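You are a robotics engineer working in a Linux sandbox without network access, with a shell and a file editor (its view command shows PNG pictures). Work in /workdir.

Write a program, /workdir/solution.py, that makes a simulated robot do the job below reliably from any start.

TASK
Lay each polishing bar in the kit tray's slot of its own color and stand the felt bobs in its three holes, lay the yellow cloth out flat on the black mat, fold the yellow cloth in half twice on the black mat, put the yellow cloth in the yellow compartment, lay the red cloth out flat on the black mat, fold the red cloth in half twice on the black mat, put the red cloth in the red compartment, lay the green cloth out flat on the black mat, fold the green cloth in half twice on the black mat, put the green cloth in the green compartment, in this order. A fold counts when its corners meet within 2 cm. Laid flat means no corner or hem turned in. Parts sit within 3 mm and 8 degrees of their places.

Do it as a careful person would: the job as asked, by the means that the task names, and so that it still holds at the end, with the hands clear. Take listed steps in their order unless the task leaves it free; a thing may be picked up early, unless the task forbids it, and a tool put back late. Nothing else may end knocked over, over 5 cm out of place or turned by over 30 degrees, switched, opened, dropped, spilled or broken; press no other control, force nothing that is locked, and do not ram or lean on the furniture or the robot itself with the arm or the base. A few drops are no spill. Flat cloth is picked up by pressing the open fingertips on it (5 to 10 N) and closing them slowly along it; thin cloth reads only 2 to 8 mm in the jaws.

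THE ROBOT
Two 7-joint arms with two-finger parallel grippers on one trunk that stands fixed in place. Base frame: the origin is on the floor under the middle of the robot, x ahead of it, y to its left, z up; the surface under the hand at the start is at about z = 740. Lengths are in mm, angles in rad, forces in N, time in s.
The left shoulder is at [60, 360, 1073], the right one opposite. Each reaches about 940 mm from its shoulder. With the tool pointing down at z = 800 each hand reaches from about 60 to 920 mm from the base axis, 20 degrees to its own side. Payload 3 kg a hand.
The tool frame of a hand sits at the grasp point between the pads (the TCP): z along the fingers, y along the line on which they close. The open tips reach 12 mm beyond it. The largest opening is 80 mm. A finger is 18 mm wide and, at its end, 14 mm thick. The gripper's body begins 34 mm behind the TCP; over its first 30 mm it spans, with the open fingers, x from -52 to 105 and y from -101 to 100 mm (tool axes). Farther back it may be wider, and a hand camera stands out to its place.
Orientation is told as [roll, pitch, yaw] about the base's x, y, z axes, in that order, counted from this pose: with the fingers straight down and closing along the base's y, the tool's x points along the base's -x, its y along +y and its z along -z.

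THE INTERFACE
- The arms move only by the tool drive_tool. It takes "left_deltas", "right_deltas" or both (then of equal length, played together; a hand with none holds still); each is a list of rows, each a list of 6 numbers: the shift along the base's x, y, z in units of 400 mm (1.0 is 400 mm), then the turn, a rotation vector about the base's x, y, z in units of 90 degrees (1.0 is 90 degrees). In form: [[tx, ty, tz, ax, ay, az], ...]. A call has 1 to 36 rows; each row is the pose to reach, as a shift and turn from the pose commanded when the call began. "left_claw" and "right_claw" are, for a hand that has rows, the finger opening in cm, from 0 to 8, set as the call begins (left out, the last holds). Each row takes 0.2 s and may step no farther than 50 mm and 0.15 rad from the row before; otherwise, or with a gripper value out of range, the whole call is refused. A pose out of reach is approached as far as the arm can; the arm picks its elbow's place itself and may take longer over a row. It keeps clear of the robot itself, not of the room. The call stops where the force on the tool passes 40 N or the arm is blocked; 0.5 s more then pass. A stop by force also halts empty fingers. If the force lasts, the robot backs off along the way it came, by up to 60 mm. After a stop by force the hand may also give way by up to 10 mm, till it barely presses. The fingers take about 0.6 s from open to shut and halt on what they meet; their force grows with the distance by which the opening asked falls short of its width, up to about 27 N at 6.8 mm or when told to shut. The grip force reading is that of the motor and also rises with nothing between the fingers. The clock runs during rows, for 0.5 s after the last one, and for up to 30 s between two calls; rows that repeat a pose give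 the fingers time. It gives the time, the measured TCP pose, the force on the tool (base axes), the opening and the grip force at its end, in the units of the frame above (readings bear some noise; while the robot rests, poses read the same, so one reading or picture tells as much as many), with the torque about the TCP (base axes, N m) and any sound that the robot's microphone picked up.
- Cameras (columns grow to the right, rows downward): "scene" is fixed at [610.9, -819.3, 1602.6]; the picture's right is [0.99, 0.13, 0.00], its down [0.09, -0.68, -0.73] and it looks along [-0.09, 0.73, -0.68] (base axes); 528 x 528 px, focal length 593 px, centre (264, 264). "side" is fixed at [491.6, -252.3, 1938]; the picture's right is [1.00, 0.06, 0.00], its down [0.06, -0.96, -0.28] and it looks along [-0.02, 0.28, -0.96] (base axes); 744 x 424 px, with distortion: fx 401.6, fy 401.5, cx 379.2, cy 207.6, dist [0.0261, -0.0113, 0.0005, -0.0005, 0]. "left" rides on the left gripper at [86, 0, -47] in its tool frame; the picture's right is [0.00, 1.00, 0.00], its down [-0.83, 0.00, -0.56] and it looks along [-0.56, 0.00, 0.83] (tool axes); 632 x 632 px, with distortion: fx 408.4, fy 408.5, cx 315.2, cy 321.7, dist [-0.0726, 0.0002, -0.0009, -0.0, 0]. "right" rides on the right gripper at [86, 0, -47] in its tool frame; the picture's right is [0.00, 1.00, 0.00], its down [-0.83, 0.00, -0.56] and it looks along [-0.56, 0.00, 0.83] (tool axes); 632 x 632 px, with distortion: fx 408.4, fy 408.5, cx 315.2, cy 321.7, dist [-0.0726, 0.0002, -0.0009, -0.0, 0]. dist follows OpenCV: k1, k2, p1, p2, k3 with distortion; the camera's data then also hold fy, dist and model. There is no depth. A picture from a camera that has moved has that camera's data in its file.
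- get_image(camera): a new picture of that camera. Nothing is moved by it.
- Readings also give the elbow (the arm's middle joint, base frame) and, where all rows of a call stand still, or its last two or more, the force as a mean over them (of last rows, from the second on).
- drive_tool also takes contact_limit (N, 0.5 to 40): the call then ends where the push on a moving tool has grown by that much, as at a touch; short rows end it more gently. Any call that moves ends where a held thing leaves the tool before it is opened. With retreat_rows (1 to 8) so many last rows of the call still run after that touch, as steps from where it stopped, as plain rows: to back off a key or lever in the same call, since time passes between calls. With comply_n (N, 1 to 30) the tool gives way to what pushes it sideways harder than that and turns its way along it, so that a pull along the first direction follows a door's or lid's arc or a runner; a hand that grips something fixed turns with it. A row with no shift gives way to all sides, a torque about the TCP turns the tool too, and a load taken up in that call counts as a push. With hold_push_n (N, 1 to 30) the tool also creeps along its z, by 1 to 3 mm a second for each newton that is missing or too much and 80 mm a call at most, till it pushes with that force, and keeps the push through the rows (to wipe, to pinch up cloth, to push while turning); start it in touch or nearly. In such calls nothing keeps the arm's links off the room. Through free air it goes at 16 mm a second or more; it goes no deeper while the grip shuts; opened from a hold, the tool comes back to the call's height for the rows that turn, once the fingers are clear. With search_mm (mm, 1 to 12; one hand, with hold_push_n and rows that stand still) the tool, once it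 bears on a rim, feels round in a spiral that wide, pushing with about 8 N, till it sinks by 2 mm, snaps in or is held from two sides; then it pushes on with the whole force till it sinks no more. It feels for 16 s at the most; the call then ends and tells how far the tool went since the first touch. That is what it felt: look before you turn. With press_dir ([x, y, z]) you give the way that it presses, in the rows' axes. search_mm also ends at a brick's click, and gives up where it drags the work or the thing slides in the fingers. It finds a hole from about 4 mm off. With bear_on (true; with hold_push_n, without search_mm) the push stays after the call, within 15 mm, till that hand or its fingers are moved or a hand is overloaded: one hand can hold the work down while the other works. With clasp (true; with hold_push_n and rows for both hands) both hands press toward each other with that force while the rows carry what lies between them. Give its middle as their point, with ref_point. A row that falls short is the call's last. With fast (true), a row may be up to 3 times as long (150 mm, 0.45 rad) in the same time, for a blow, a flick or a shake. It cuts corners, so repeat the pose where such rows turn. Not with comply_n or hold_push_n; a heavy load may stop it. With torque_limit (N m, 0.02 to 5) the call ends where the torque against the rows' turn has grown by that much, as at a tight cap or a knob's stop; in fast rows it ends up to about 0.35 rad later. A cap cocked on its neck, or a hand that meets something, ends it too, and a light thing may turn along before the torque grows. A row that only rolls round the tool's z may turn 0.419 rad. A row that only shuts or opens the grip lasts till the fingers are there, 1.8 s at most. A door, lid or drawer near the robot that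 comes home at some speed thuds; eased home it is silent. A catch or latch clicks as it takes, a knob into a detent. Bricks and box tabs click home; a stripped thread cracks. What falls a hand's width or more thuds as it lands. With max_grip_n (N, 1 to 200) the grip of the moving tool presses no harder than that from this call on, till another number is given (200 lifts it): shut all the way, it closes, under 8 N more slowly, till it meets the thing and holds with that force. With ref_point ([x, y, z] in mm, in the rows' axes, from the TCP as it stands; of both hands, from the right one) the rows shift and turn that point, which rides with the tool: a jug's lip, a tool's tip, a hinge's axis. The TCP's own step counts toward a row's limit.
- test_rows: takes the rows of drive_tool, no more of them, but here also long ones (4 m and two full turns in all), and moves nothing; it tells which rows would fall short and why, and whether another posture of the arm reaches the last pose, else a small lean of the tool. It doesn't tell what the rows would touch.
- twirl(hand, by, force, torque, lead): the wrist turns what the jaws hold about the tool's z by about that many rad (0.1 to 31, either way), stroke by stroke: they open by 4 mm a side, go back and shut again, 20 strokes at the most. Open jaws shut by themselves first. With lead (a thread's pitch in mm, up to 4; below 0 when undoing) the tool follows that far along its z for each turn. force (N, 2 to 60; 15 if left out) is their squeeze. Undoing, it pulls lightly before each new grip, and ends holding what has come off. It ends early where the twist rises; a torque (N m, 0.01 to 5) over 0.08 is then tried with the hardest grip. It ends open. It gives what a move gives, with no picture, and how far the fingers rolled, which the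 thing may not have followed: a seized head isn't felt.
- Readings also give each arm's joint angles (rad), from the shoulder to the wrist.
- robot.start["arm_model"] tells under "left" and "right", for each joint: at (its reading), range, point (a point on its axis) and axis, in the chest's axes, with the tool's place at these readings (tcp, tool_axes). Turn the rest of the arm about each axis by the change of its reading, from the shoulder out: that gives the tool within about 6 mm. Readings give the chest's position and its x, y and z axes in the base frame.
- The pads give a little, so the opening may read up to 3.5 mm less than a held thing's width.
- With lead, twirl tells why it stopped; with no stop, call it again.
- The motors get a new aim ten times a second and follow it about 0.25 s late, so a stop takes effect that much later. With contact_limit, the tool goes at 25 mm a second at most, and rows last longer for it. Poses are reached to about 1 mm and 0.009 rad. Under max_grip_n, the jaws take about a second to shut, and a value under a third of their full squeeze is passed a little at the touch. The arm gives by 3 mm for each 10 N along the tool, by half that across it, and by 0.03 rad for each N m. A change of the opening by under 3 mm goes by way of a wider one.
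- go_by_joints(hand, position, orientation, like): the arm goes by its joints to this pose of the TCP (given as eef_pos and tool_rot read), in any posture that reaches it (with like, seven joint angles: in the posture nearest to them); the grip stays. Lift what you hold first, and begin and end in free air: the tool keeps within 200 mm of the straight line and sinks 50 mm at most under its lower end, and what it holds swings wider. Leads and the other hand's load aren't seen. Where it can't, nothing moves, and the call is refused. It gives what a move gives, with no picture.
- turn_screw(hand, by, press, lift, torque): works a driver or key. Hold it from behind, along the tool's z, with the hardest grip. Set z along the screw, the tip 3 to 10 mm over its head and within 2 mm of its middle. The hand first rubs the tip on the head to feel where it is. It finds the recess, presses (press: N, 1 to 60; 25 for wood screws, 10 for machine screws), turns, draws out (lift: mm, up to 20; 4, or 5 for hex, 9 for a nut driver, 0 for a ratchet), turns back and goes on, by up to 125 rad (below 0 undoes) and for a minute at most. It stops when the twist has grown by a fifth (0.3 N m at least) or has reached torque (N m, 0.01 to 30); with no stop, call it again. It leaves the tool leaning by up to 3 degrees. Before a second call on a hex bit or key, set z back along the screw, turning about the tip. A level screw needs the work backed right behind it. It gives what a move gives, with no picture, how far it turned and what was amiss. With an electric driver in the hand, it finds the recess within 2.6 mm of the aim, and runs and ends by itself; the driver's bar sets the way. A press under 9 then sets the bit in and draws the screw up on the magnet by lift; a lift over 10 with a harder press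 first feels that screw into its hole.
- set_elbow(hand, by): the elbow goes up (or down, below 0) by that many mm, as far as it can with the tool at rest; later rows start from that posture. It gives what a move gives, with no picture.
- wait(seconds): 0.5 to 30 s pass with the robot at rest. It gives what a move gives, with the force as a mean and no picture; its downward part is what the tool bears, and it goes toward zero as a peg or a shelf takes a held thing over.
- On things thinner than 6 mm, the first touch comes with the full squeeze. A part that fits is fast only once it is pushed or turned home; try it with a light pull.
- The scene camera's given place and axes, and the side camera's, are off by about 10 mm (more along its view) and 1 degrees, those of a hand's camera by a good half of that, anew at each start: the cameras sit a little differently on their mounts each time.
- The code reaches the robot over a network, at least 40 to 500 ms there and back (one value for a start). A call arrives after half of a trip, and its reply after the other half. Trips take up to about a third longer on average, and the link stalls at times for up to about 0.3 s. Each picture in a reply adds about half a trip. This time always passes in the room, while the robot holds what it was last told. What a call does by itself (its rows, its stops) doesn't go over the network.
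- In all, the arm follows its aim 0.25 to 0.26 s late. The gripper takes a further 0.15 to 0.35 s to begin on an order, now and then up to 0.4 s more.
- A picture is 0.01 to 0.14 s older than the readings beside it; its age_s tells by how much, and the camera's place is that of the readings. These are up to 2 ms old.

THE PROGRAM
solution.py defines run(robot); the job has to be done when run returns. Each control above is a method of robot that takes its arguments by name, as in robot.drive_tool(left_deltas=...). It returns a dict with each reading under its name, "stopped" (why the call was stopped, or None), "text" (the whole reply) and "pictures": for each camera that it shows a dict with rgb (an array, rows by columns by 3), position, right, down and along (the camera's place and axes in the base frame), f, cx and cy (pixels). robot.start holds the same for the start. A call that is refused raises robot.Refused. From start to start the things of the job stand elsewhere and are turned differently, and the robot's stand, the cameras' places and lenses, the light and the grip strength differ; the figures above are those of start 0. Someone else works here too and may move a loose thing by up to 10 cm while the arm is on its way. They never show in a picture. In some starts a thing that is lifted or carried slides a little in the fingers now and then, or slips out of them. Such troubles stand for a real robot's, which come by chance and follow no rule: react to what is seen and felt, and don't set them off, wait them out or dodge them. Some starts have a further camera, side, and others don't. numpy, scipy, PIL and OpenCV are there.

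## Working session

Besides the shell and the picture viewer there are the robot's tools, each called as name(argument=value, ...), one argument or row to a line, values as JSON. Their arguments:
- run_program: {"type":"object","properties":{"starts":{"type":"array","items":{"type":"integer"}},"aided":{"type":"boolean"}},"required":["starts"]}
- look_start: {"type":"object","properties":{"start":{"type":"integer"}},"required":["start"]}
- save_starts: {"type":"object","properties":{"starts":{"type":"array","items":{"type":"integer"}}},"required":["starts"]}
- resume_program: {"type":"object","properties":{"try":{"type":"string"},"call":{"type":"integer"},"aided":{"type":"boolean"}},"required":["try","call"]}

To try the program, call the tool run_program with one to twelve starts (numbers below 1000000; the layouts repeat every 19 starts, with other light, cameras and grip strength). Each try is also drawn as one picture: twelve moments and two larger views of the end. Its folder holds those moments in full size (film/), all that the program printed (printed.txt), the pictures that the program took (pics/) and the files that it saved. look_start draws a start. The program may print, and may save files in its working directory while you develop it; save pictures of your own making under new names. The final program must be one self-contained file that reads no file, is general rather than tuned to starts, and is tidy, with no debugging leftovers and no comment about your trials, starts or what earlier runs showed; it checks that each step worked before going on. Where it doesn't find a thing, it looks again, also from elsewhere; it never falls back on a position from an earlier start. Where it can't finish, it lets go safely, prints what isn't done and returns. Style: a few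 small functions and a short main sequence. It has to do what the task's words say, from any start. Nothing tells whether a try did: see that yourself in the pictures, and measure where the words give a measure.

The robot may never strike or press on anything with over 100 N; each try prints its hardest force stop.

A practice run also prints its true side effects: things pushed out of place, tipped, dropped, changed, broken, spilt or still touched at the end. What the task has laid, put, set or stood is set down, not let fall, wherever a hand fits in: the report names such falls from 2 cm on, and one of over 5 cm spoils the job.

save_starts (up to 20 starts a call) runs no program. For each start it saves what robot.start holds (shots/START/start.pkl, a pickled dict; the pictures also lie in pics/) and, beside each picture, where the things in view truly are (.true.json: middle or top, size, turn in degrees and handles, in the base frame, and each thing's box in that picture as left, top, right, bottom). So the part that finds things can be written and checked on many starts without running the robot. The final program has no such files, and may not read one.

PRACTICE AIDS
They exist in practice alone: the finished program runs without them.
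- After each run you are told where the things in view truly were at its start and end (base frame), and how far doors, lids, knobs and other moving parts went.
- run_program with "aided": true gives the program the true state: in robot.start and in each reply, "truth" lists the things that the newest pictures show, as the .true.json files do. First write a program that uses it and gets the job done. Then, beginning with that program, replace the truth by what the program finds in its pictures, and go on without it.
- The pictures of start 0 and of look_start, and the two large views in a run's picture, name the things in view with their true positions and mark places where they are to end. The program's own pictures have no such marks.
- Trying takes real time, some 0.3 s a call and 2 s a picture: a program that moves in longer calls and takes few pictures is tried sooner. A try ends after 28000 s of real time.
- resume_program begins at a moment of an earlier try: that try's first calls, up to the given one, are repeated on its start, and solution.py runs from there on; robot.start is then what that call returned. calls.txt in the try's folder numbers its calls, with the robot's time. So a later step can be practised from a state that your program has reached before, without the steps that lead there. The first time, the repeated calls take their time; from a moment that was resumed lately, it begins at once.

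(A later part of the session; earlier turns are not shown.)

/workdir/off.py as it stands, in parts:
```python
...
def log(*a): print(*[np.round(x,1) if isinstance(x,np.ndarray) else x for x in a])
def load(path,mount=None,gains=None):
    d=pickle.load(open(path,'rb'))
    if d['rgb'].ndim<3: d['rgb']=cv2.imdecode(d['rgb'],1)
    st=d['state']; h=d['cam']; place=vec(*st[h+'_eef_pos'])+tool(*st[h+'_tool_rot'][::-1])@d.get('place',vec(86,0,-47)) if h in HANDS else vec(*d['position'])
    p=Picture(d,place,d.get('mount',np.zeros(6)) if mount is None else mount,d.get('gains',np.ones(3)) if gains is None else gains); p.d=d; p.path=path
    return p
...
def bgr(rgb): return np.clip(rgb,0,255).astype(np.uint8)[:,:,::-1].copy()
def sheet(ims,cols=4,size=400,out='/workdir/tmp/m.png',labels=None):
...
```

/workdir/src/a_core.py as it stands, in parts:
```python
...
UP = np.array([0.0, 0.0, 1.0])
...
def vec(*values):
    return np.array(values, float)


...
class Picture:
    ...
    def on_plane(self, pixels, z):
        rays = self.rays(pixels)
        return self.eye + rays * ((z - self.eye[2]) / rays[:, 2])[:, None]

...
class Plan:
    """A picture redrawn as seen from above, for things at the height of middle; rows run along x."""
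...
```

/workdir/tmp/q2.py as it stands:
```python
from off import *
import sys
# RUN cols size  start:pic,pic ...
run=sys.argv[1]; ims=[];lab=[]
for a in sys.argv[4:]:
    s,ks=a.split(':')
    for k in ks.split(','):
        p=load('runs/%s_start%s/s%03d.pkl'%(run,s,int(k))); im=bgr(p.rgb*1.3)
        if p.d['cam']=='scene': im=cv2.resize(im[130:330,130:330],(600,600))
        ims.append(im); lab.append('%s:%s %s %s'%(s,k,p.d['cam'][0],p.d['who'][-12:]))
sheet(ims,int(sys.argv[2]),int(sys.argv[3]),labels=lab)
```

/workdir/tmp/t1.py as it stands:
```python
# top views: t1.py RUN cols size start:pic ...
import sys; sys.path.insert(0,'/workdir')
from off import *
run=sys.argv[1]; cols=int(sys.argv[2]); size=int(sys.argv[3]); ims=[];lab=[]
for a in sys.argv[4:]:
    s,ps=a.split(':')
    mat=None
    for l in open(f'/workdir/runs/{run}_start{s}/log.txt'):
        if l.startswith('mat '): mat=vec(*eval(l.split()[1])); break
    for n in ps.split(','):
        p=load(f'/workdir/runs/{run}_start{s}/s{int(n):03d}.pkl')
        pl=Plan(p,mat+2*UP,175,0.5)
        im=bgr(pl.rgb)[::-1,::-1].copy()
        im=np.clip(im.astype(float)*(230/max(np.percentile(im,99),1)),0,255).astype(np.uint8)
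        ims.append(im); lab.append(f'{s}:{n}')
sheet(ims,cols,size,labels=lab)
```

```bash
cd /workdir && cat > tmp/st.py <<'E'
# stowed views: st.py RUN cols size start:pic,...  (top view of compartment + next close view)
from off import *
import sys
run=sys.argv[1]; ims=[];lab=[]
for a in sys.argv[4:]:
    s,ks=a.split(':')
    for k in map(int,ks.split(',')):
        p=load(f'runs/{run}_start{s}/s{k:03d}.pkl'); c=p.on_plane([[316,322]],752)[0]
        pl=Plan(p,c,100,.4); im=bgr(pl.rgb)[::-1,::-1].copy(); ims.append(np.clip(im*(235/np.percentile(im,99)),0,255).astype(np.uint8)); lab.append(f'{s}:{k}')
        p=load(f'runs/{run}_start{s}/s{k+1:03d}.pkl'); im=bgr(p.rgb)[100:500,116:516]; ims.append(np.clip(im*(235/np.percentile(im,99)),0,255).astype(np.uint8)); lab.append(f'{s}:{k+1}')
sheet(ims,int(sys.argv[2]),int(sys.argv[3]),labels=lab)
E
./py tmp/st.py 024 6 300 19:44 20:54 22:41 24:35,58 45:34 36:32 30:68 21:47 23:48; cp tmp/m.png tmp/m1.png; ./py tmp/t1.py 024 6 300 19:39 20:49 22:36 24:30,53 45:29 36:27 30:63 21:42 23:43 47:37,32 19:22 22:57 47:53,52 46:56,60
```

```text
(no output)
```

View /workdir/tmp/m1.png

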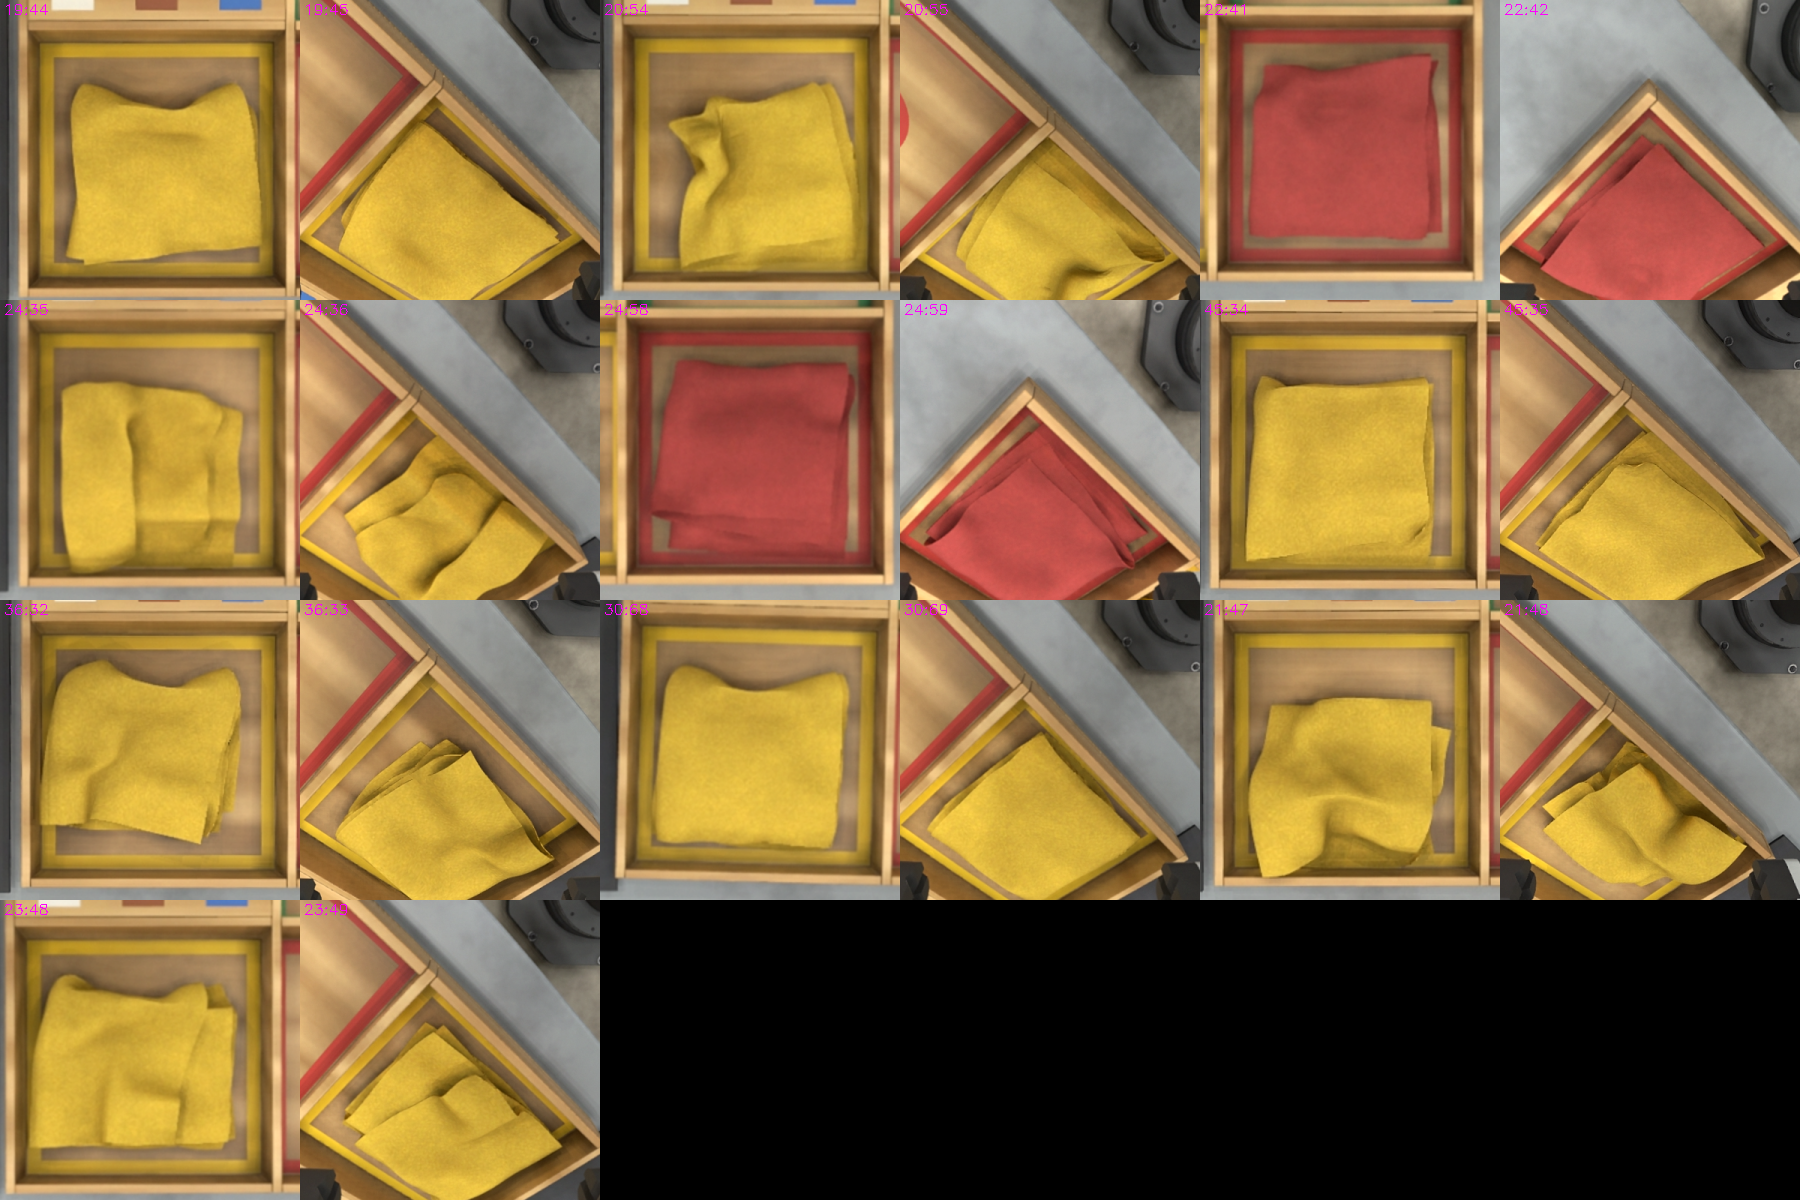

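View /workdir/tmp/m.png

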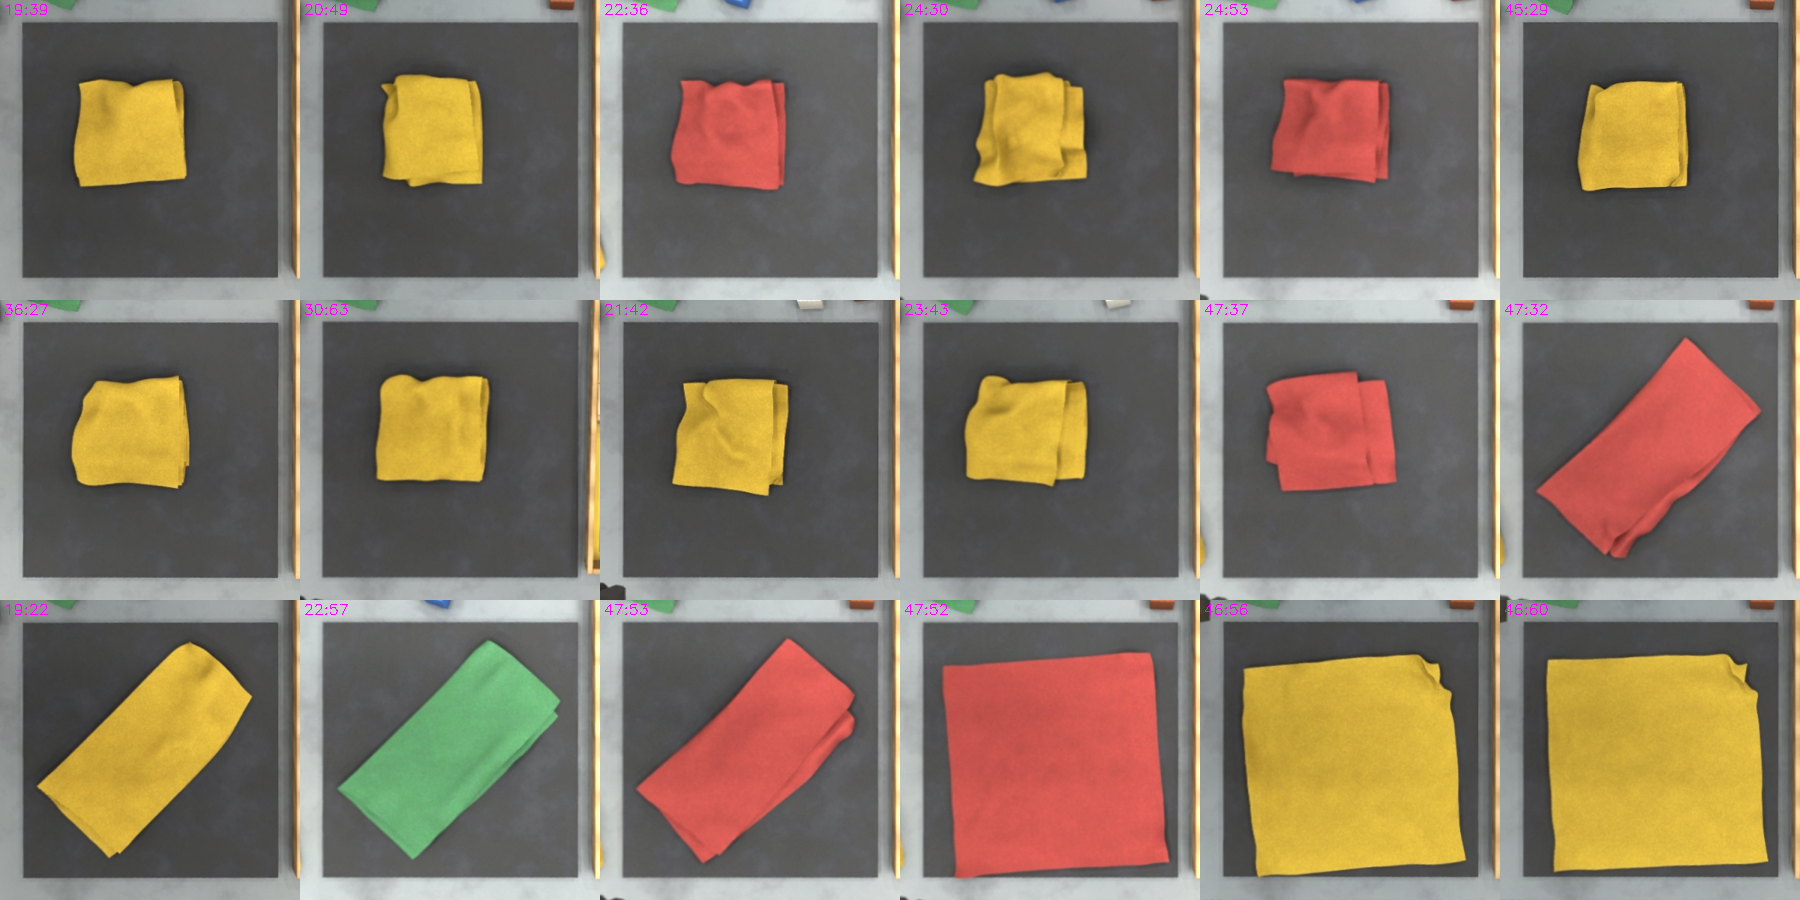

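```bash
cd /workdir && cat > tmp/f2.py <<'E'
# fold 2 process: f2.py RUN start:F1pic ...  -> top view, close views, pinch, lifted
from off import *
import sys
run=sys.argv[1]; ims=[];lab=[]
def nm(im): return np.clip(im*(235/np.percentile(im,99)),0,255).astype(np.uint8)
for a in sys.argv[2:]:
    s,k=a.split(':'); k=int(k)
    mat=[vec(*eval(l.split()[1])) for l in open(f'runs/{run}_start{s}/log.txt') if l.startswith('mat ')][0]
    P=[]; n=k
    while True:
        p=load(f'runs/{run}_start{s}/s{n:03d}.pkl'); P.append((n,p)); n+=1
        if len(P)>1 and ('view_mat' in p.d['who'] or 'survey' in p.d['who']): break
    P=P[:2]+P[-4:]
    for i,(n,p) in enumerate(P):
        if i in(0,5): im=bgr(Plan(p,mat+2*UP,150 if i==0 else 100,.5).rgb)[::-1,::-1].copy()
        else: im=bgr(p.rgb)[20:612,20:612]
        ims.append(nm(im)); lab.append(f'{s}:{n}')
sheet(ims,6,290,labels=lab)
E
./py tmp/f2.py 024 24:25 23:38 21:37 30:58 19:34
```

```text
(no output)
```

View /workdir/tmp/m.png

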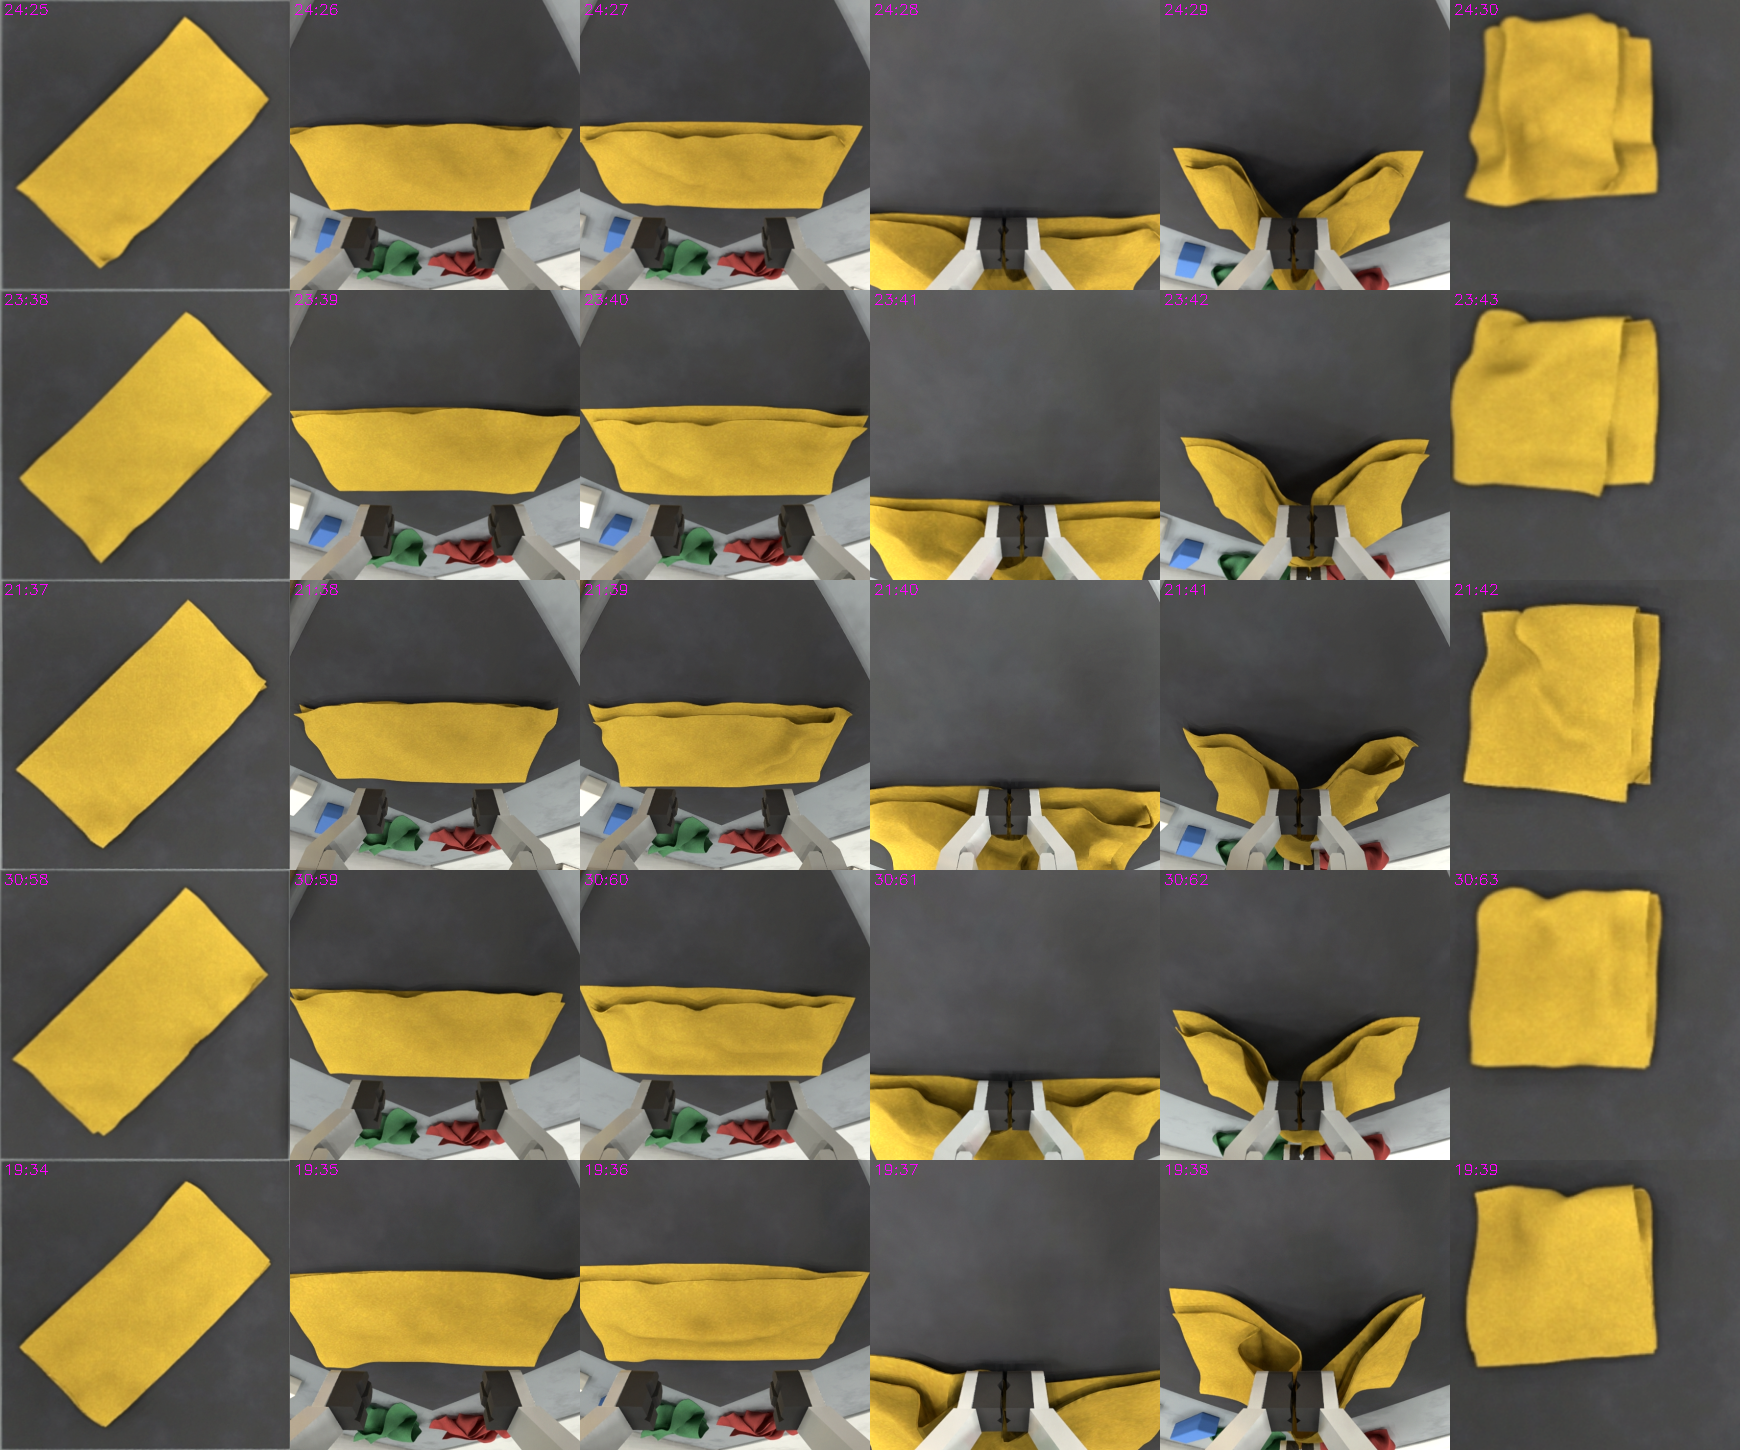

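```bash
cd /workdir && grep -n "^def " exp/e5.py exp/e6.py exp/e7.py exp/e8.py exp/e9.py | cut -c1-110; sed -n '/^def fold2/,/^def run/p' exp/e9.py | cut -c1-260; sed -n '/^def fold2/,/^def run/p' exp/e8.py | cut -c1-260; ls *.md notes* 2>/dev/null
```

```text
exp/e5.py:1:def top_view(rig,mat,colour,hand='right'):
exp/e5.py:3:def is_flat(c):
exp/e5.py:5:def drop(rig,mat):
exp/e5.py:9:def spread(rig,mat,colour,w):
exp/e5.py:26:def fold1(rig,mat,colour,cloth,w):
exp/e5.py:36:def restore(rig,mat):
exp/e5.py:41:def rolled(holds,yaw,a): return {h:(p,spin(a*heading(yaw+PI/2))@ax) for h,(p,ax) in holds.items()
exp/e5.py:42:def tests(rig,mat,colour,cloth,w):
exp/e5.py:53:def fold2(rig,mat,colour,cloth,w):
exp/e5.py:57:def stow(rig,mat,colour,cloth,w):
exp/e5.py:69:def run(robot):
exp/e6.py:2:def touch(rig,holds,surface,opening):
exp/e6.py:6:def close(rig,hands,opening,style,force=6):
exp/e6.py:13:def pinch(rig,holds,surface,opening=PINCH,force=6,tag='',lift=35):
exp/e6.py:25:def lay2(rig,end,yaw,forward,span,depth,axes=None,lean=0):
exp/e6.py:34:def unpinch(rig,hands,surface,opening,drag):
exp/e6.py:40:def top_view(rig,mat,colour,hand='right'):
exp/e6.py:42:def drop(rig,mat):
exp/e6.py:46:def mirrored(rig,holder,apex,length):
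exp/e6.py:52:def open_up(rig,mat,colour,cloth):
exp/e6.py:71:def ends(cloth,fw):
exp/e6.py:73:def relay(rig,mat,cloth,fw,kind):
exp/e6.py:90:def dragback(rig,mat,cloth,fw,far):
exp/e6.py:96:def frame(cloth,about):
exp/e6.py:102:def fold1(rig,mat,cloth,lead,delta):
exp/e6.py:108:def fold2(rig,mat,cloth,lean):
exp/e6.py:114:def stow(rig,mat,cloth,kind,goal):
exp/e6.py:140:def run(robot):
exp/e7.py:1:def run(robot):
exp/e8.py:1:def flatness(cloth):
exp/e8.py:5:def fold1(rig,mat,cloth,delta):
exp/e8.py:14:def fold2(rig,mat,cloth,colour,lean,p,high):
exp/e8.py:43:def stow(rig,mat,cloth,colour,kind,goal):
exp/e8.py:68:def drop(rig,mat):
exp/e8.py:72:def run(robot):
exp/e9.py:1:def flatness(cloth):
exp/e9.py:6:def fold1(rig,mat,cloth,delta):
exp/e9.py:15:def fold2(rig,mat,cloth,colour,bare,inside):
exp/e9.py:37:def inspect(rig,corner,pitch=-.1):
exp/e9.py:39:def stow(rig,mat,cloth,colour,kind,goal):
exp/e9.py:63:def drop(rig,mat):
exp/e9.py:68:def run(robot):
def fold2(rig,mat,cloth,colour,bare,inside):
    v=heading(cloth.yaw(PI/4)); a,b=cloth.corners(-v); q,n=cloth.rim((a+b)/2,-v,50); log('SIDE',norm(a-b))
    yaw=bearing(-n)-PI/2; o,m=cloth.rim(q-n*122,-n,40); log('WIDTH',norm(o-q)); R=['right']; lean=.15
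    def hover(q):
        rig.go('right',at(q,mat[2]+100),outward('right',yaw,-lean),jaws=PINCH,rest=2)
        c=find_cloth(rig.look('right'),colour,at(q,mat[2]+.7),80,.5); p,_=c.rim(at(q,mat[2]+.7),n,36); log('REFINE',(p-q)@n); return p
    q=hover(q)
    for k in range(2):
        touch(rig,{'right':(q-n*22,outward('right',yaw))},mat[2]+1.4,PINCH+12,4)
        slide(rig,{'right':(q-n*(22+bare),outward('right',yaw))},4,3); lift(rig,R,20)
        q=hover(q)
        holds={'right':(q-n*(inside-12*np.sin(lean)),outward('right',yaw,-lean))}
        if k==0: holds['left']=(o+n*(11-12*np.sin(lean)),outward('left',yaw,-lean))
        pinch(rig,holds,mat[2]+.7); rig.look('right')
        was={h:rig.tcp(h) for h in HANDS}; lift(rig,HANDS,50); p=rig.look('right'); rig.look('left')
        left=find_cloth(p,colour,at(q,mat[2]+.7),80,.5)
        pts=at(q,mat[2]+.7)-n*np.arange(3,12)[:,None,None]+np.cross(UP,n)*np.arange(-10,10)[:,None]
        share=float((coloured(p.sample(pts),colour)>0).mean()); log('UNDER',share)
        if share<.5 or k: break
        rig.follow({h:[(was[h]+3*UP,None)] for h in HANDS},step=10)
        press(rig,R,4); rig.stay(R,jaws=PINCH,hold_push_n=4); lift(rig,R,30)
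    let_go(rig,HANDS,22*lay(rig,mat+vec(-40,15,0),0,1,held_span(rig),(CLOTH-PINCH)/2,lean)[0])
def inspect(rig,corner,pitch=-.1):
    rig.go('right',*rig.viewpoint('right',corner,165,outward('right',-PI/4,pitch)),jaws=80,rest=1); rig.look('right')
def stow(rig,mat,cloth,colour,kind,goal):
    R=['right']
    for k in range(2):
        u=heading(cloth.yaw(0)); a,b=cloth.corners(u); edge,out=cloth.rim((a+b)/2,u); L=norm(edge-cloth.rim(sum(cloth.corners(-u))/2,-u)[0])
        op,force,thick=((44,10,5.6),(34,10,5.6),(54,10,5.6),(44,20,4.5))[(kind+k)%4]
        ax=lambda o:spin(min(thick/(o+14),.22)*np.cross(UP,out))@outward('right',wrap(bearing(out),PI))
        touch(rig,{'right':(edge-(op/2-4)*out,ax(op))},mat[2]+1,op,force); start=rig.tcp('right'); rig.look('right')
        steps=np.linspace(op,0,int(op/7)+1)[1:]
        for i,o in enumerate(steps):
            goal_=start-out*(op-max(o,8))/2
            rig.follow({'right':[(at(goal_,rig.tcp('right')[2]),ax(o))]},step=2.5,jaws=o,hold_push_n=force)
            if i in(1,3): rig.look('right')
        rig.stay(R,jaws=0); log('CLAMP',op,force,thick,rig.width('right')); rig.look('right')
        if rig.width('right')>4.6 or k: break
        rig.stay(R,jaws=op,hold_push_n=5); lift(rig,R,60); cloth=view_mat(rig,mat,colour)
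    hang_=L-op+4
    rig.move({'right':[(rig.tcp('right')+25*UP,None),(rig.tcp('right')+(hang_+60)*UP-40*out,outward('right'))]},step=20,ease=True,rest=1)
    rig.go('left',*rig.viewpoint('left',rig.tcp('right')-50*UP,300,outward('left',-.9,-.5)),rest=1); rig.look('left')
    tail=goal-vec(L/2+8,0,0)
    rig.move({'left':[rest_pose('left')],'right':[(rig.tcp('right')+30*UP,None),(tail+vec(0,0,hang_+85),None)]},step=30,ease=True,rest=2)
    rig.move({'right':[(tail+vec(0,0,hang_+TIP),None),(tail+vec(hang_-14,0,48),None),(tail+vec(hang_+12,0,24),None)]},step=15,ease=True)
    rig.look('right')
    rig.stay(R,jaws=50); rig.look('right'); lift(rig,R,90)
    rig.go('right',*rig.viewpoint('right',goal,260,outward('right',0,.4)),jaws=80,rest=1); rig.look('right')
def drop(rig,mat):
    held=[h for h in HANDS if .6<rig.width(h)<15]
    if held:
        rig.follow({h:[(at(rig.tcp(h),max(rig.tcp(h)[2],900)),None),(at(mat,max(rig.tcp(h)[2],900))+vec(0,SIDE[h]*70,0),outward(h)),(mat+vec(0,SIDE[h]*70,50),None)] if h in held else [(at(rig.tcp(h),1000),None),rest_pose(h)] for h in HANDS}); let_go(rig,held)
    else: lift(rig,HANDS,60); rig.stay(HANDS,jaws=80)
def run(robot):
def fold2(rig,mat,cloth,colour,lean,p,high):
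    u=heading(cloth.yaw(-PI/4)); v=np.cross(UP,u); E={}
    for h in HANDS:
        out=SIDE[h]*v; a,b=cloth.corners(out); E[h]=cloth.rim((a+b)/2,out,40); log('SIDE',h,norm(a-b))
    log('WIDTH',norm(E['left'][0]-E['right'][0]))
    R=['right']
    def hold(h,lean,p):
        e,n=E[h]; return e-n*(p+9*np.cos(lean)-12*np.sin(lean)),outward(h,bearing(SIDE[h]*n)-PI/2,-lean)
    pt,ax=hold('right',lean,p)
    rig.go('right',at(pt,mat[2]+100),ax,jaws=PINCH,rest=2)
    def refine():
        c=find_cloth(rig.look('right'),colour,at(E['right'][0],mat[2]+.7),80,.5); was=E['right']
        E['right']=c.rim(at(was[0],mat[2]+.7),was[1],40); log('REFINE',(E['right'][0]-was[0])@was[1],bearing(E['right'][1])-bearing(was[1]))
    refine()
    if high:
        touch(rig,{'right':(cloth.middle,outward('right',bearing(u)))},mat[2]+2,60,high)
        rig.stay(R,jaws=0,hold_push_n=high); log('HIGH',high,rig.width('right')); rig.look('right')
        rig.stay(R,jaws=61,hold_push_n=high); lift(rig,R,80); rig.look('right')
    pinch(rig,{'left':hold('left',.08,-1),'right':hold('right',lean,p)},mat[2]+1.4)
    for k in range(2):
        rig.look('right'); rig.robot.get_image(camera='scene')
        if rig.width('right')>3 or k: break
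        press(rig,R,6); rig.stay(R,jaws=PINCH,hold_push_n=6)
        slide(rig,{'right':(rig.tcp('right')-10*E['right'][1],rig.axes('right'))},5,3)
        rig.go('right',at(pt,mat[2]+100),ax,rest=2); refine()
        pinch(rig,{'right':hold('right',lean,p)},mat[2]+1.4)
    lift(rig,HANDS,40)
    for h in HANDS: rig.look(h)
    let_go(rig,HANDS,22*lay(rig,mat+vec(72,-15,0),0,-1,held_span(rig),(CLOTH-PINCH)/2,.15)[0])
def stow(rig,mat,cloth,colour,kind,goal):
    R=['right']
    for k in range(3):
        u=heading(cloth.yaw(0)); a,b=cloth.corners(-u); edge,out=cloth.rim((a+b)/2,-u); L=norm(edge-cloth.rim(sum(cloth.corners(u))/2,u)[0])
        op,force,grow=((56,12,0),(56,22,1),(70,12,1),(42,16,0))[(kind+k)%4]
        ax=lambda o:spin(min(4.9/((o if grow else op)+14),.2)*np.cross(UP,out))@outward('right',wrap(bearing(out),PI))
        touch(rig,{'right':(edge-(op/2-4)*out,ax(op))},mat[2]+1,op,force); start=rig.tcp('right')
        rig.go('left',*rig.viewpoint('left',edge,320,outward('left',0,-.4)),rest=1); rig.look('left')
        steps=np.linspace(op,0,int(op/8)+1)[1:]
        for i,o in enumerate(steps):
            goal_=start-out*(op-max(o,7))/2
            rig.follow({'right':[(at(goal_,rig.tcp('right')[2]),ax(o))]},step=2.5,jaws=o,hold_push_n=force)
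            if i==len(steps)//2-1: rig.look('left')
        rig.stay(R,jaws=0); log('CLAMP',op,force,grow,rig.width('right')); rig.look('left')
        if rig.width('right')>4.6 or k==2: break
        rig.stay(R,jaws=op,hold_push_n=5); lift(rig,R,60); cloth=view_mat(rig,mat,colour)
    hang_=L-op+4
    rig.move({'right':[(rig.tcp('right')+25*UP,None)]},step=15); rig.look('left')
    rig.move({'right':[(rig.tcp('right')+(hang_+30)*UP,outward('right'))]},step=20,ease=True,rest=1); rig.look('left')
    tail=goal+vec(L/2+6,0,0)
    rig.move({'left':[rest_pose('left')],'right':[(rig.tcp('right')+40*UP,None),(tail+vec(0,0,hang_+85),None)]},step=30,ease=True,rest=2)
    rig.move({'right':[(tail+vec(0,0,hang_+TIP),None),(tail+vec(18-hang_,0,48),None),(tail+vec(-hang_-8,0,22),None)]},step=15,ease=True)
    rig.look('right')
    rig.stay(R,jaws=66); rig.look('right'); lift(rig,R,90)
    rig.go('right',*rig.viewpoint('right',goal,300,outward('right',0,.3)),jaws=80,rest=1); rig.look('right')
def drop(rig,mat):
    held=[h for h in HANDS if rig.width(h)<15]
    if held:
        rig.follow({h:[(at(rig.tcp(h),max(rig.tcp(h)[2],900)),None),(at(mat,max(rig.tcp(h)[2],900))+vec(0,SIDE[h]*110,0),outward(h)),(mat+vec(0,SIDE[h]*110,50),None)] if h in held else [(at(rig.tcp(h),1000),None),rest_pose(h)] for h in HANDS}); let_go(rig,held
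def run(robot):
```

```bash
cd /workdir && ./py tmp/q2.py 024 6 300 19:42,43 30:66,67 22:39,40 20:52,53 24:33,34 24:56,57 45:32,33 36:30,31 21:45,46 23:46,47; grep -A9 "HANGW" runs/024_start45/log.txt | cut -c1-120
```

```text
HANGW 2.60
  pic 33 right put_away/peek
t376 put_away n18 r[358.4,-122.7,912.9] F[0,0,0] w2.6 g37 
t380 put_away n17 r[442.9,-121.0,770.6] F[0,0,3] w2.6 g38 
t381 put_away/let_go n1 r[442.7,-121.1,769.4] F[0,0,0] w39.5 g0 
t383 put_away/let_go n6 r[454.2,-120.4,859.4] F[0,0,0] w39.5 g0 
t386 put_away n13 r[461.9,-120.3,991.6] F[0,0,0] w79.7 g0 
  pic 34 right put_away
STOWED 0.265 [412.6,-111.6,752.6] 134.00 127.00 -1.57
t388 put_away/peek n8 r[359.1,-167.2,872.8] F[0,0,0] w79.7 g0 
```

View /workdir/tmp/m.png

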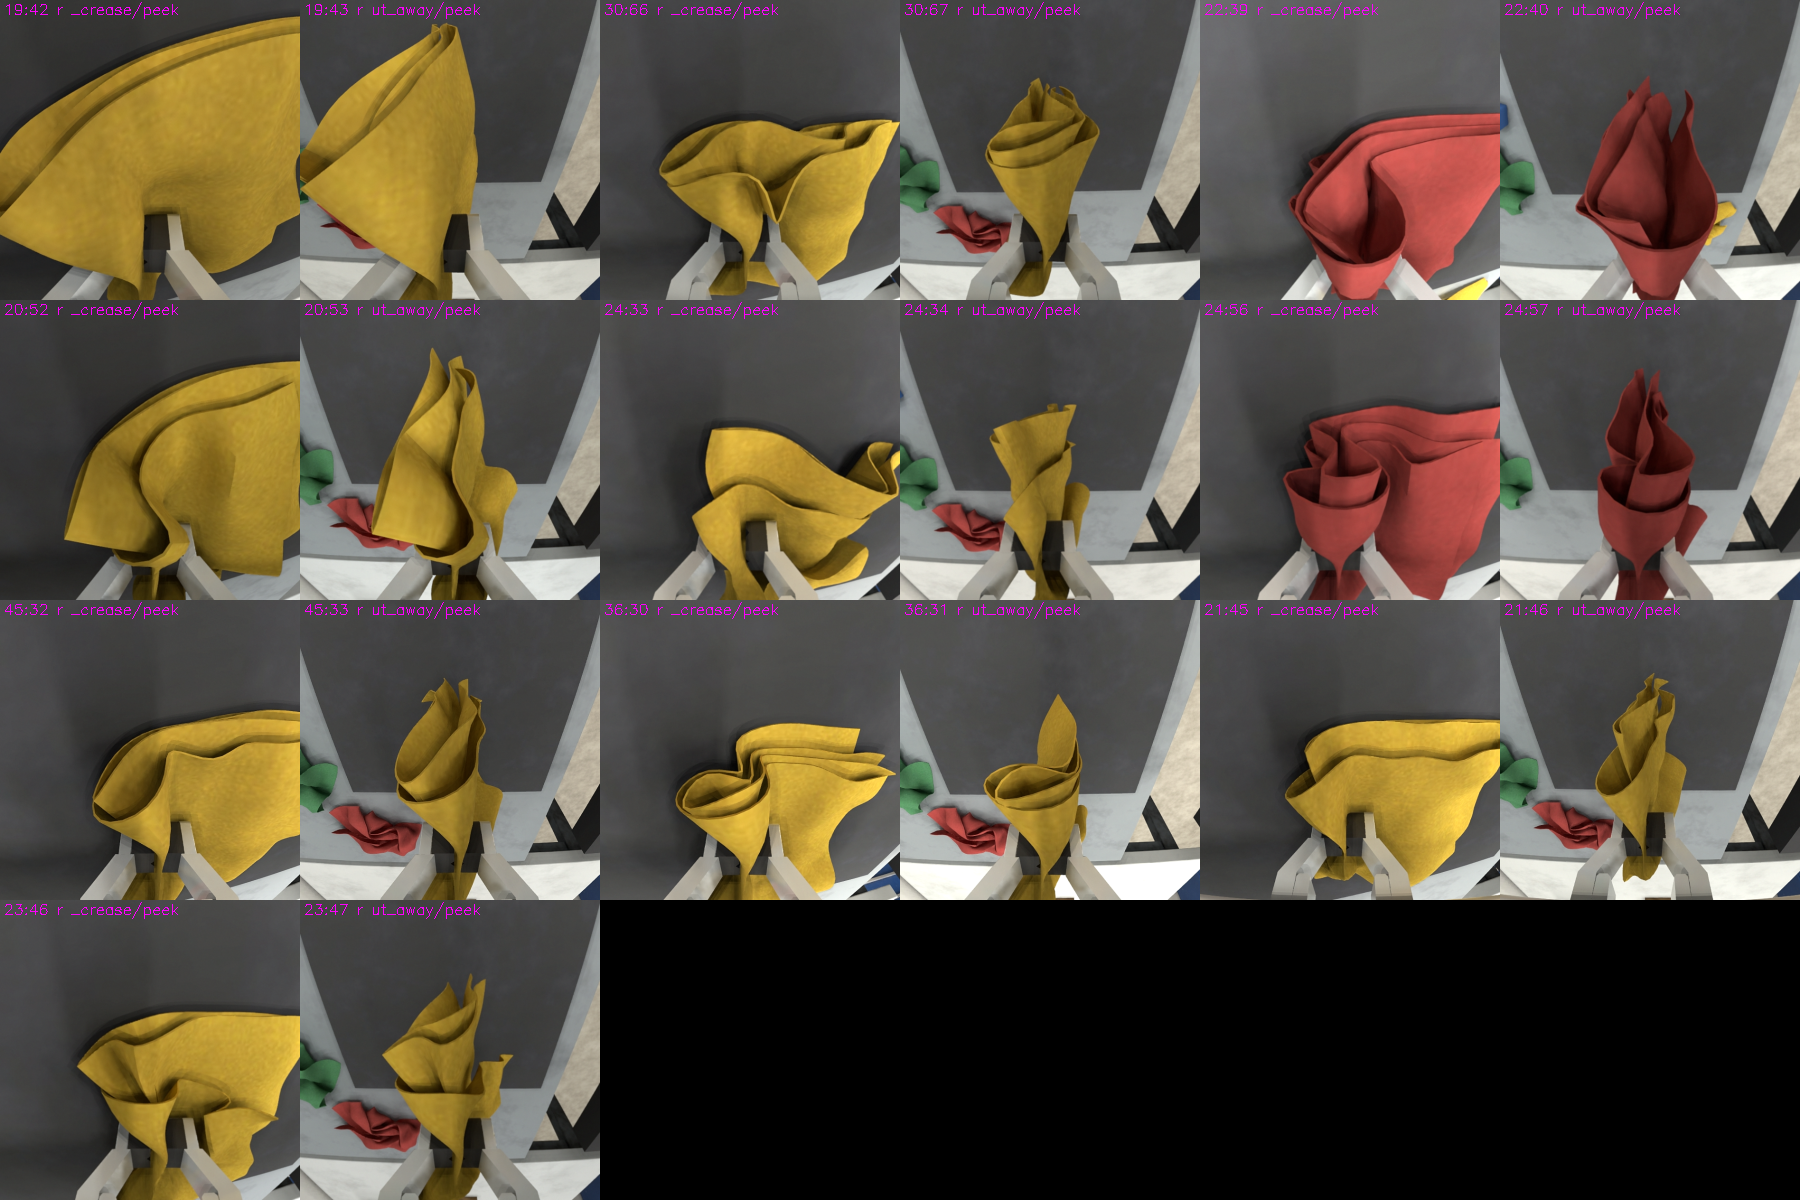

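```bash
cd /workdir && grep -h "bare_lower_hem/touch/press" runs/024_start*/log.txt | cut -c1-110 | head -8; grep -h "fold_once/pinch/touch/press" runs/024_start*/log.txt | cut -c1-170 | head -3; grep -h "clamp_crease/touch/press\|clamp_crease n.*T\[" runs/023_start1/log.txt | cut -c1-110 | head -16; for s in 45 23; do grep -B7 "hands do not get" runs/024_start$s/log.txt | cut -c1-330; done; for f in runs/01[678]_start*/log.txt; do grep -h "stow/touch/press" $f | cut -c1-110 | head -1; done | head -20
```

```text
t535 fold_again/bare_lower_hem/touch/press n3 r[451.0,101.9,757.3] F[0,-1,4] w59.9 g0 T[-6,4] 
t445 fold_again/bare_lower_hem/touch/press n3 r[453.4,101.5,757.2] F[-1,-1,4] w59.8 g0 T[7,6] 
t456 fold_again/bare_lower_hem/touch/press n3 r[463.2,112.6,757.3] F[-1,0,2] w59.8 g0 T[2,5] 
t789 fold_again/bare_lower_hem/touch/press n3 r[448.5,106.6,757.4] F[-1,-2,4] w60.1 g0 T[2,6] 
t579 fold_again/bare_lower_hem/touch/press n3 r[450.4,104.3,757.2] F[-1,-1,3] w59.7 g0 T[1,4] 
t390 fold_again/bare_lower_hem/touch/press n3 r[448.7,102.6,757.0] F[1,0,5] w60.2 g0 T[-5,1] 
t340 fold_again/bare_lower_hem/touch/press n3 r[447.4,102.5,757.3] F[0,0,4] w60.0 g0 T[1,-2] 
t264 fold_again/bare_lower_hem/touch/press n3 r[451.8,104.3,757.3] F[-1,-2,4] w60.0 g0 T[-1,2] 
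t247 fold_once/pinch/touch/press n3 l[571.5,141.4,757.1] F[-4,1,8] w47.8 g0 T[4,3] r[357.2,120.6,757.3] F[-1,0,6] w47.6 g0 T[17,5] 
t494 fold_once/pinch/touch/press n3 l[573.7,136.8,757.4] F[-3,1,7] w47.6 g0 T[9,3] r[356.0,120.1,757.2] F[-1,-3,7] w47.7 g0 T[-6,8] 
t409 fold_once/pinch/touch/press n3 l[573.8,136.8,757.2] F[-1,2,9] w47.9 g0 T[-1,0] r[358.1,120.3,757.5] F[0,-1,6] w48.2 g0 T[-2,5] 
t317 put_away/clamp_crease/touch/press n3 r[546.3,149.8,758.1] F[-2,-5,10] w53.5 g0 T[37,3] 
t319 put_away/clamp_crease n4 r[546.3,149.5,758.0] F[-2,-3,12] w53.7 g0 T[40,4] 
t320 put_away/clamp_crease n4 r[546.1,149.3,757.7] F[-1,-3,10] w54.0 g0 T[34,8] 
t322 put_away/clamp_crease n4 r[546.0,149.4,757.5] F[0,-2,10] w54.0 g0 T[39,2] 
t323 put_away/clamp_crease n4 r[545.7,149.5,757.0] F[0,-3,11] w53.8 g0 T[25,7] 
t324 put_away/clamp_crease n2 r[544.7,149.2,757.4] F[7,-1,7] w46.9 g3 T[36,2] 
t326 put_away/clamp_crease n3 r[538.9,149.0,757.2] F[6,-3,9] w38.0 g3 T[41,9] 
t327 put_away/clamp_crease n2 r[533.2,148.5,757.3] F[7,-1,8] w31.4 g3 T[33,-1] 
t328 put_away/clamp_crease n2 r[532.0,148.6,757.6] F[0,0,2] w21.3 g0 T[-2,-2] stopped in row 2 (right hand): t
t330 put_away/clamp_crease n3 r[531.0,148.5,757.3] F[8,1,9] w15.9 g3 T[24,5] 
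t331 put_away/clamp_crease n4 r[527.2,148.2,757.9] F[1,1,1] w6.5 g2 T[-3,-1] stopped in row 3 (right hand): th
t333 put_away/clamp_crease n2 r[526.6,148.5,758.3] F[6,-2,8] w3.6 g32 T[21,0] 
t348 put_away/clamp_crease/touch/press n3 r[526.1,148.5,758.1] F[-1,-3,10] w53.1 g0 T[36,8] 
t349 put_away/clamp_crease n4 r[526.2,148.4,758.2] F[-3,-5,11] w52.6 g0 T[33,10] 
t351 put_away/clamp_crease n4 r[526.2,148.5,758.0] F[-4,-7,11] w52.8 g0 T[33,8] 
t352 put_away/clamp_crease n4 r[526.0,148.6,757.6] F[-3,-7,10] w53.3 g0 T[28,3] 
   BL 12.00 146.00
   QUAD [240.1,240.8,247.2,247.6] diag 345.73 344.10 stray 5.35
   blunt [11.9,12.0,11.3,10.9]
FLAT!
t604 fold_once/pinch/touch/travel n12 r[391.7,96.6,894.7] F[0,0,0] w47.7 g0  right hand out of reach, approached as far as the arm can: row 8 (row 8: joint 1 at its end (1 is at the shoulder); short by 11.0 mm and 0.052 rad)
t608 fold_once/pinch/touch/travel n11 l[570.9,132.1,827.0] F[-1,0,0] w47.7 g0 
t608 fold_once/pinch/touch n6 l[571.6,132.4,815.4] F[0,0,1] w47.7 g0 r[390.4,98.2,885.1] F[0,-1,1] w47.7 g0  right hand out of reach, approached as far as the arm can: row 1 (row 1: joint 1 at its end (1 is at the shoulder); short by 17.0 mm and 0.07 rad)
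TROUBLE pack_cloth red the hands do not get to the cloth
   BL 15.55 146.00
   QUAD [240.7,245.2,249.7,249.4] diag 349.87 346.57 stray 4.67
   blunt [9.9,15.5,9.7,13.4]
FLAT!
t718 fold_once/pinch/touch/travel n12 r[382.0,99.7,883.5] F[0,0,2] w47.9 g0  right hand out of reach, approached as far as the arm can: row 9 (row 9: joint 1 at its end (1 is at the shoulder); short by 14.0 mm and 0.087 rad)
t722 fold_once/pinch/touch/travel n12 l[568.1,125.0,825.9] F[0,-1,0] w48.4 g0 
t723 fold_once/pinch/touch n5 l[568.6,124.9,811.9] F[-1,0,0] w48.4 g0 r[380.4,100.6,871.9] F[0,0,0] w47.9 g0  right hand out of reach, approached as far as the arm can: row 1 (row 1: joint 1 at its end (1 is at the shoulder); short by 18.0 mm and 0.07 rad)
TROUBLE pack_cloth red the hands do not get to the cloth
t355 stow/touch/press n3 r[450.4,114.6,757.9] F[0,1,7] w55.6 g0 T[-26,8]  hardest press of base, trunk or arm 
t320 stow/touch/press n3 r[449.3,114.2,757.9] F[-4,-2,13] w56.5 g1 T[-55,0] 
t328 stow/touch/press n3 r[460.9,135.2,757.2] F[-2,-4,11] w69.7 g0 T[-44,6] 
t391 stow/touch/press n3 r[462.7,147.5,758.2] F[-2,-4,13] w70.1 g1 T[-38,-3] 
t402 stow/touch/press n3 r[464.8,136.7,757.3] F[-2,-4,12] w70.3 g1 T[-47,7] 
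t516 stow/touch/press n3 r[445.5,109.9,757.8] F[-2,-6,15] w42.1 g1 T[-56,11] 
```

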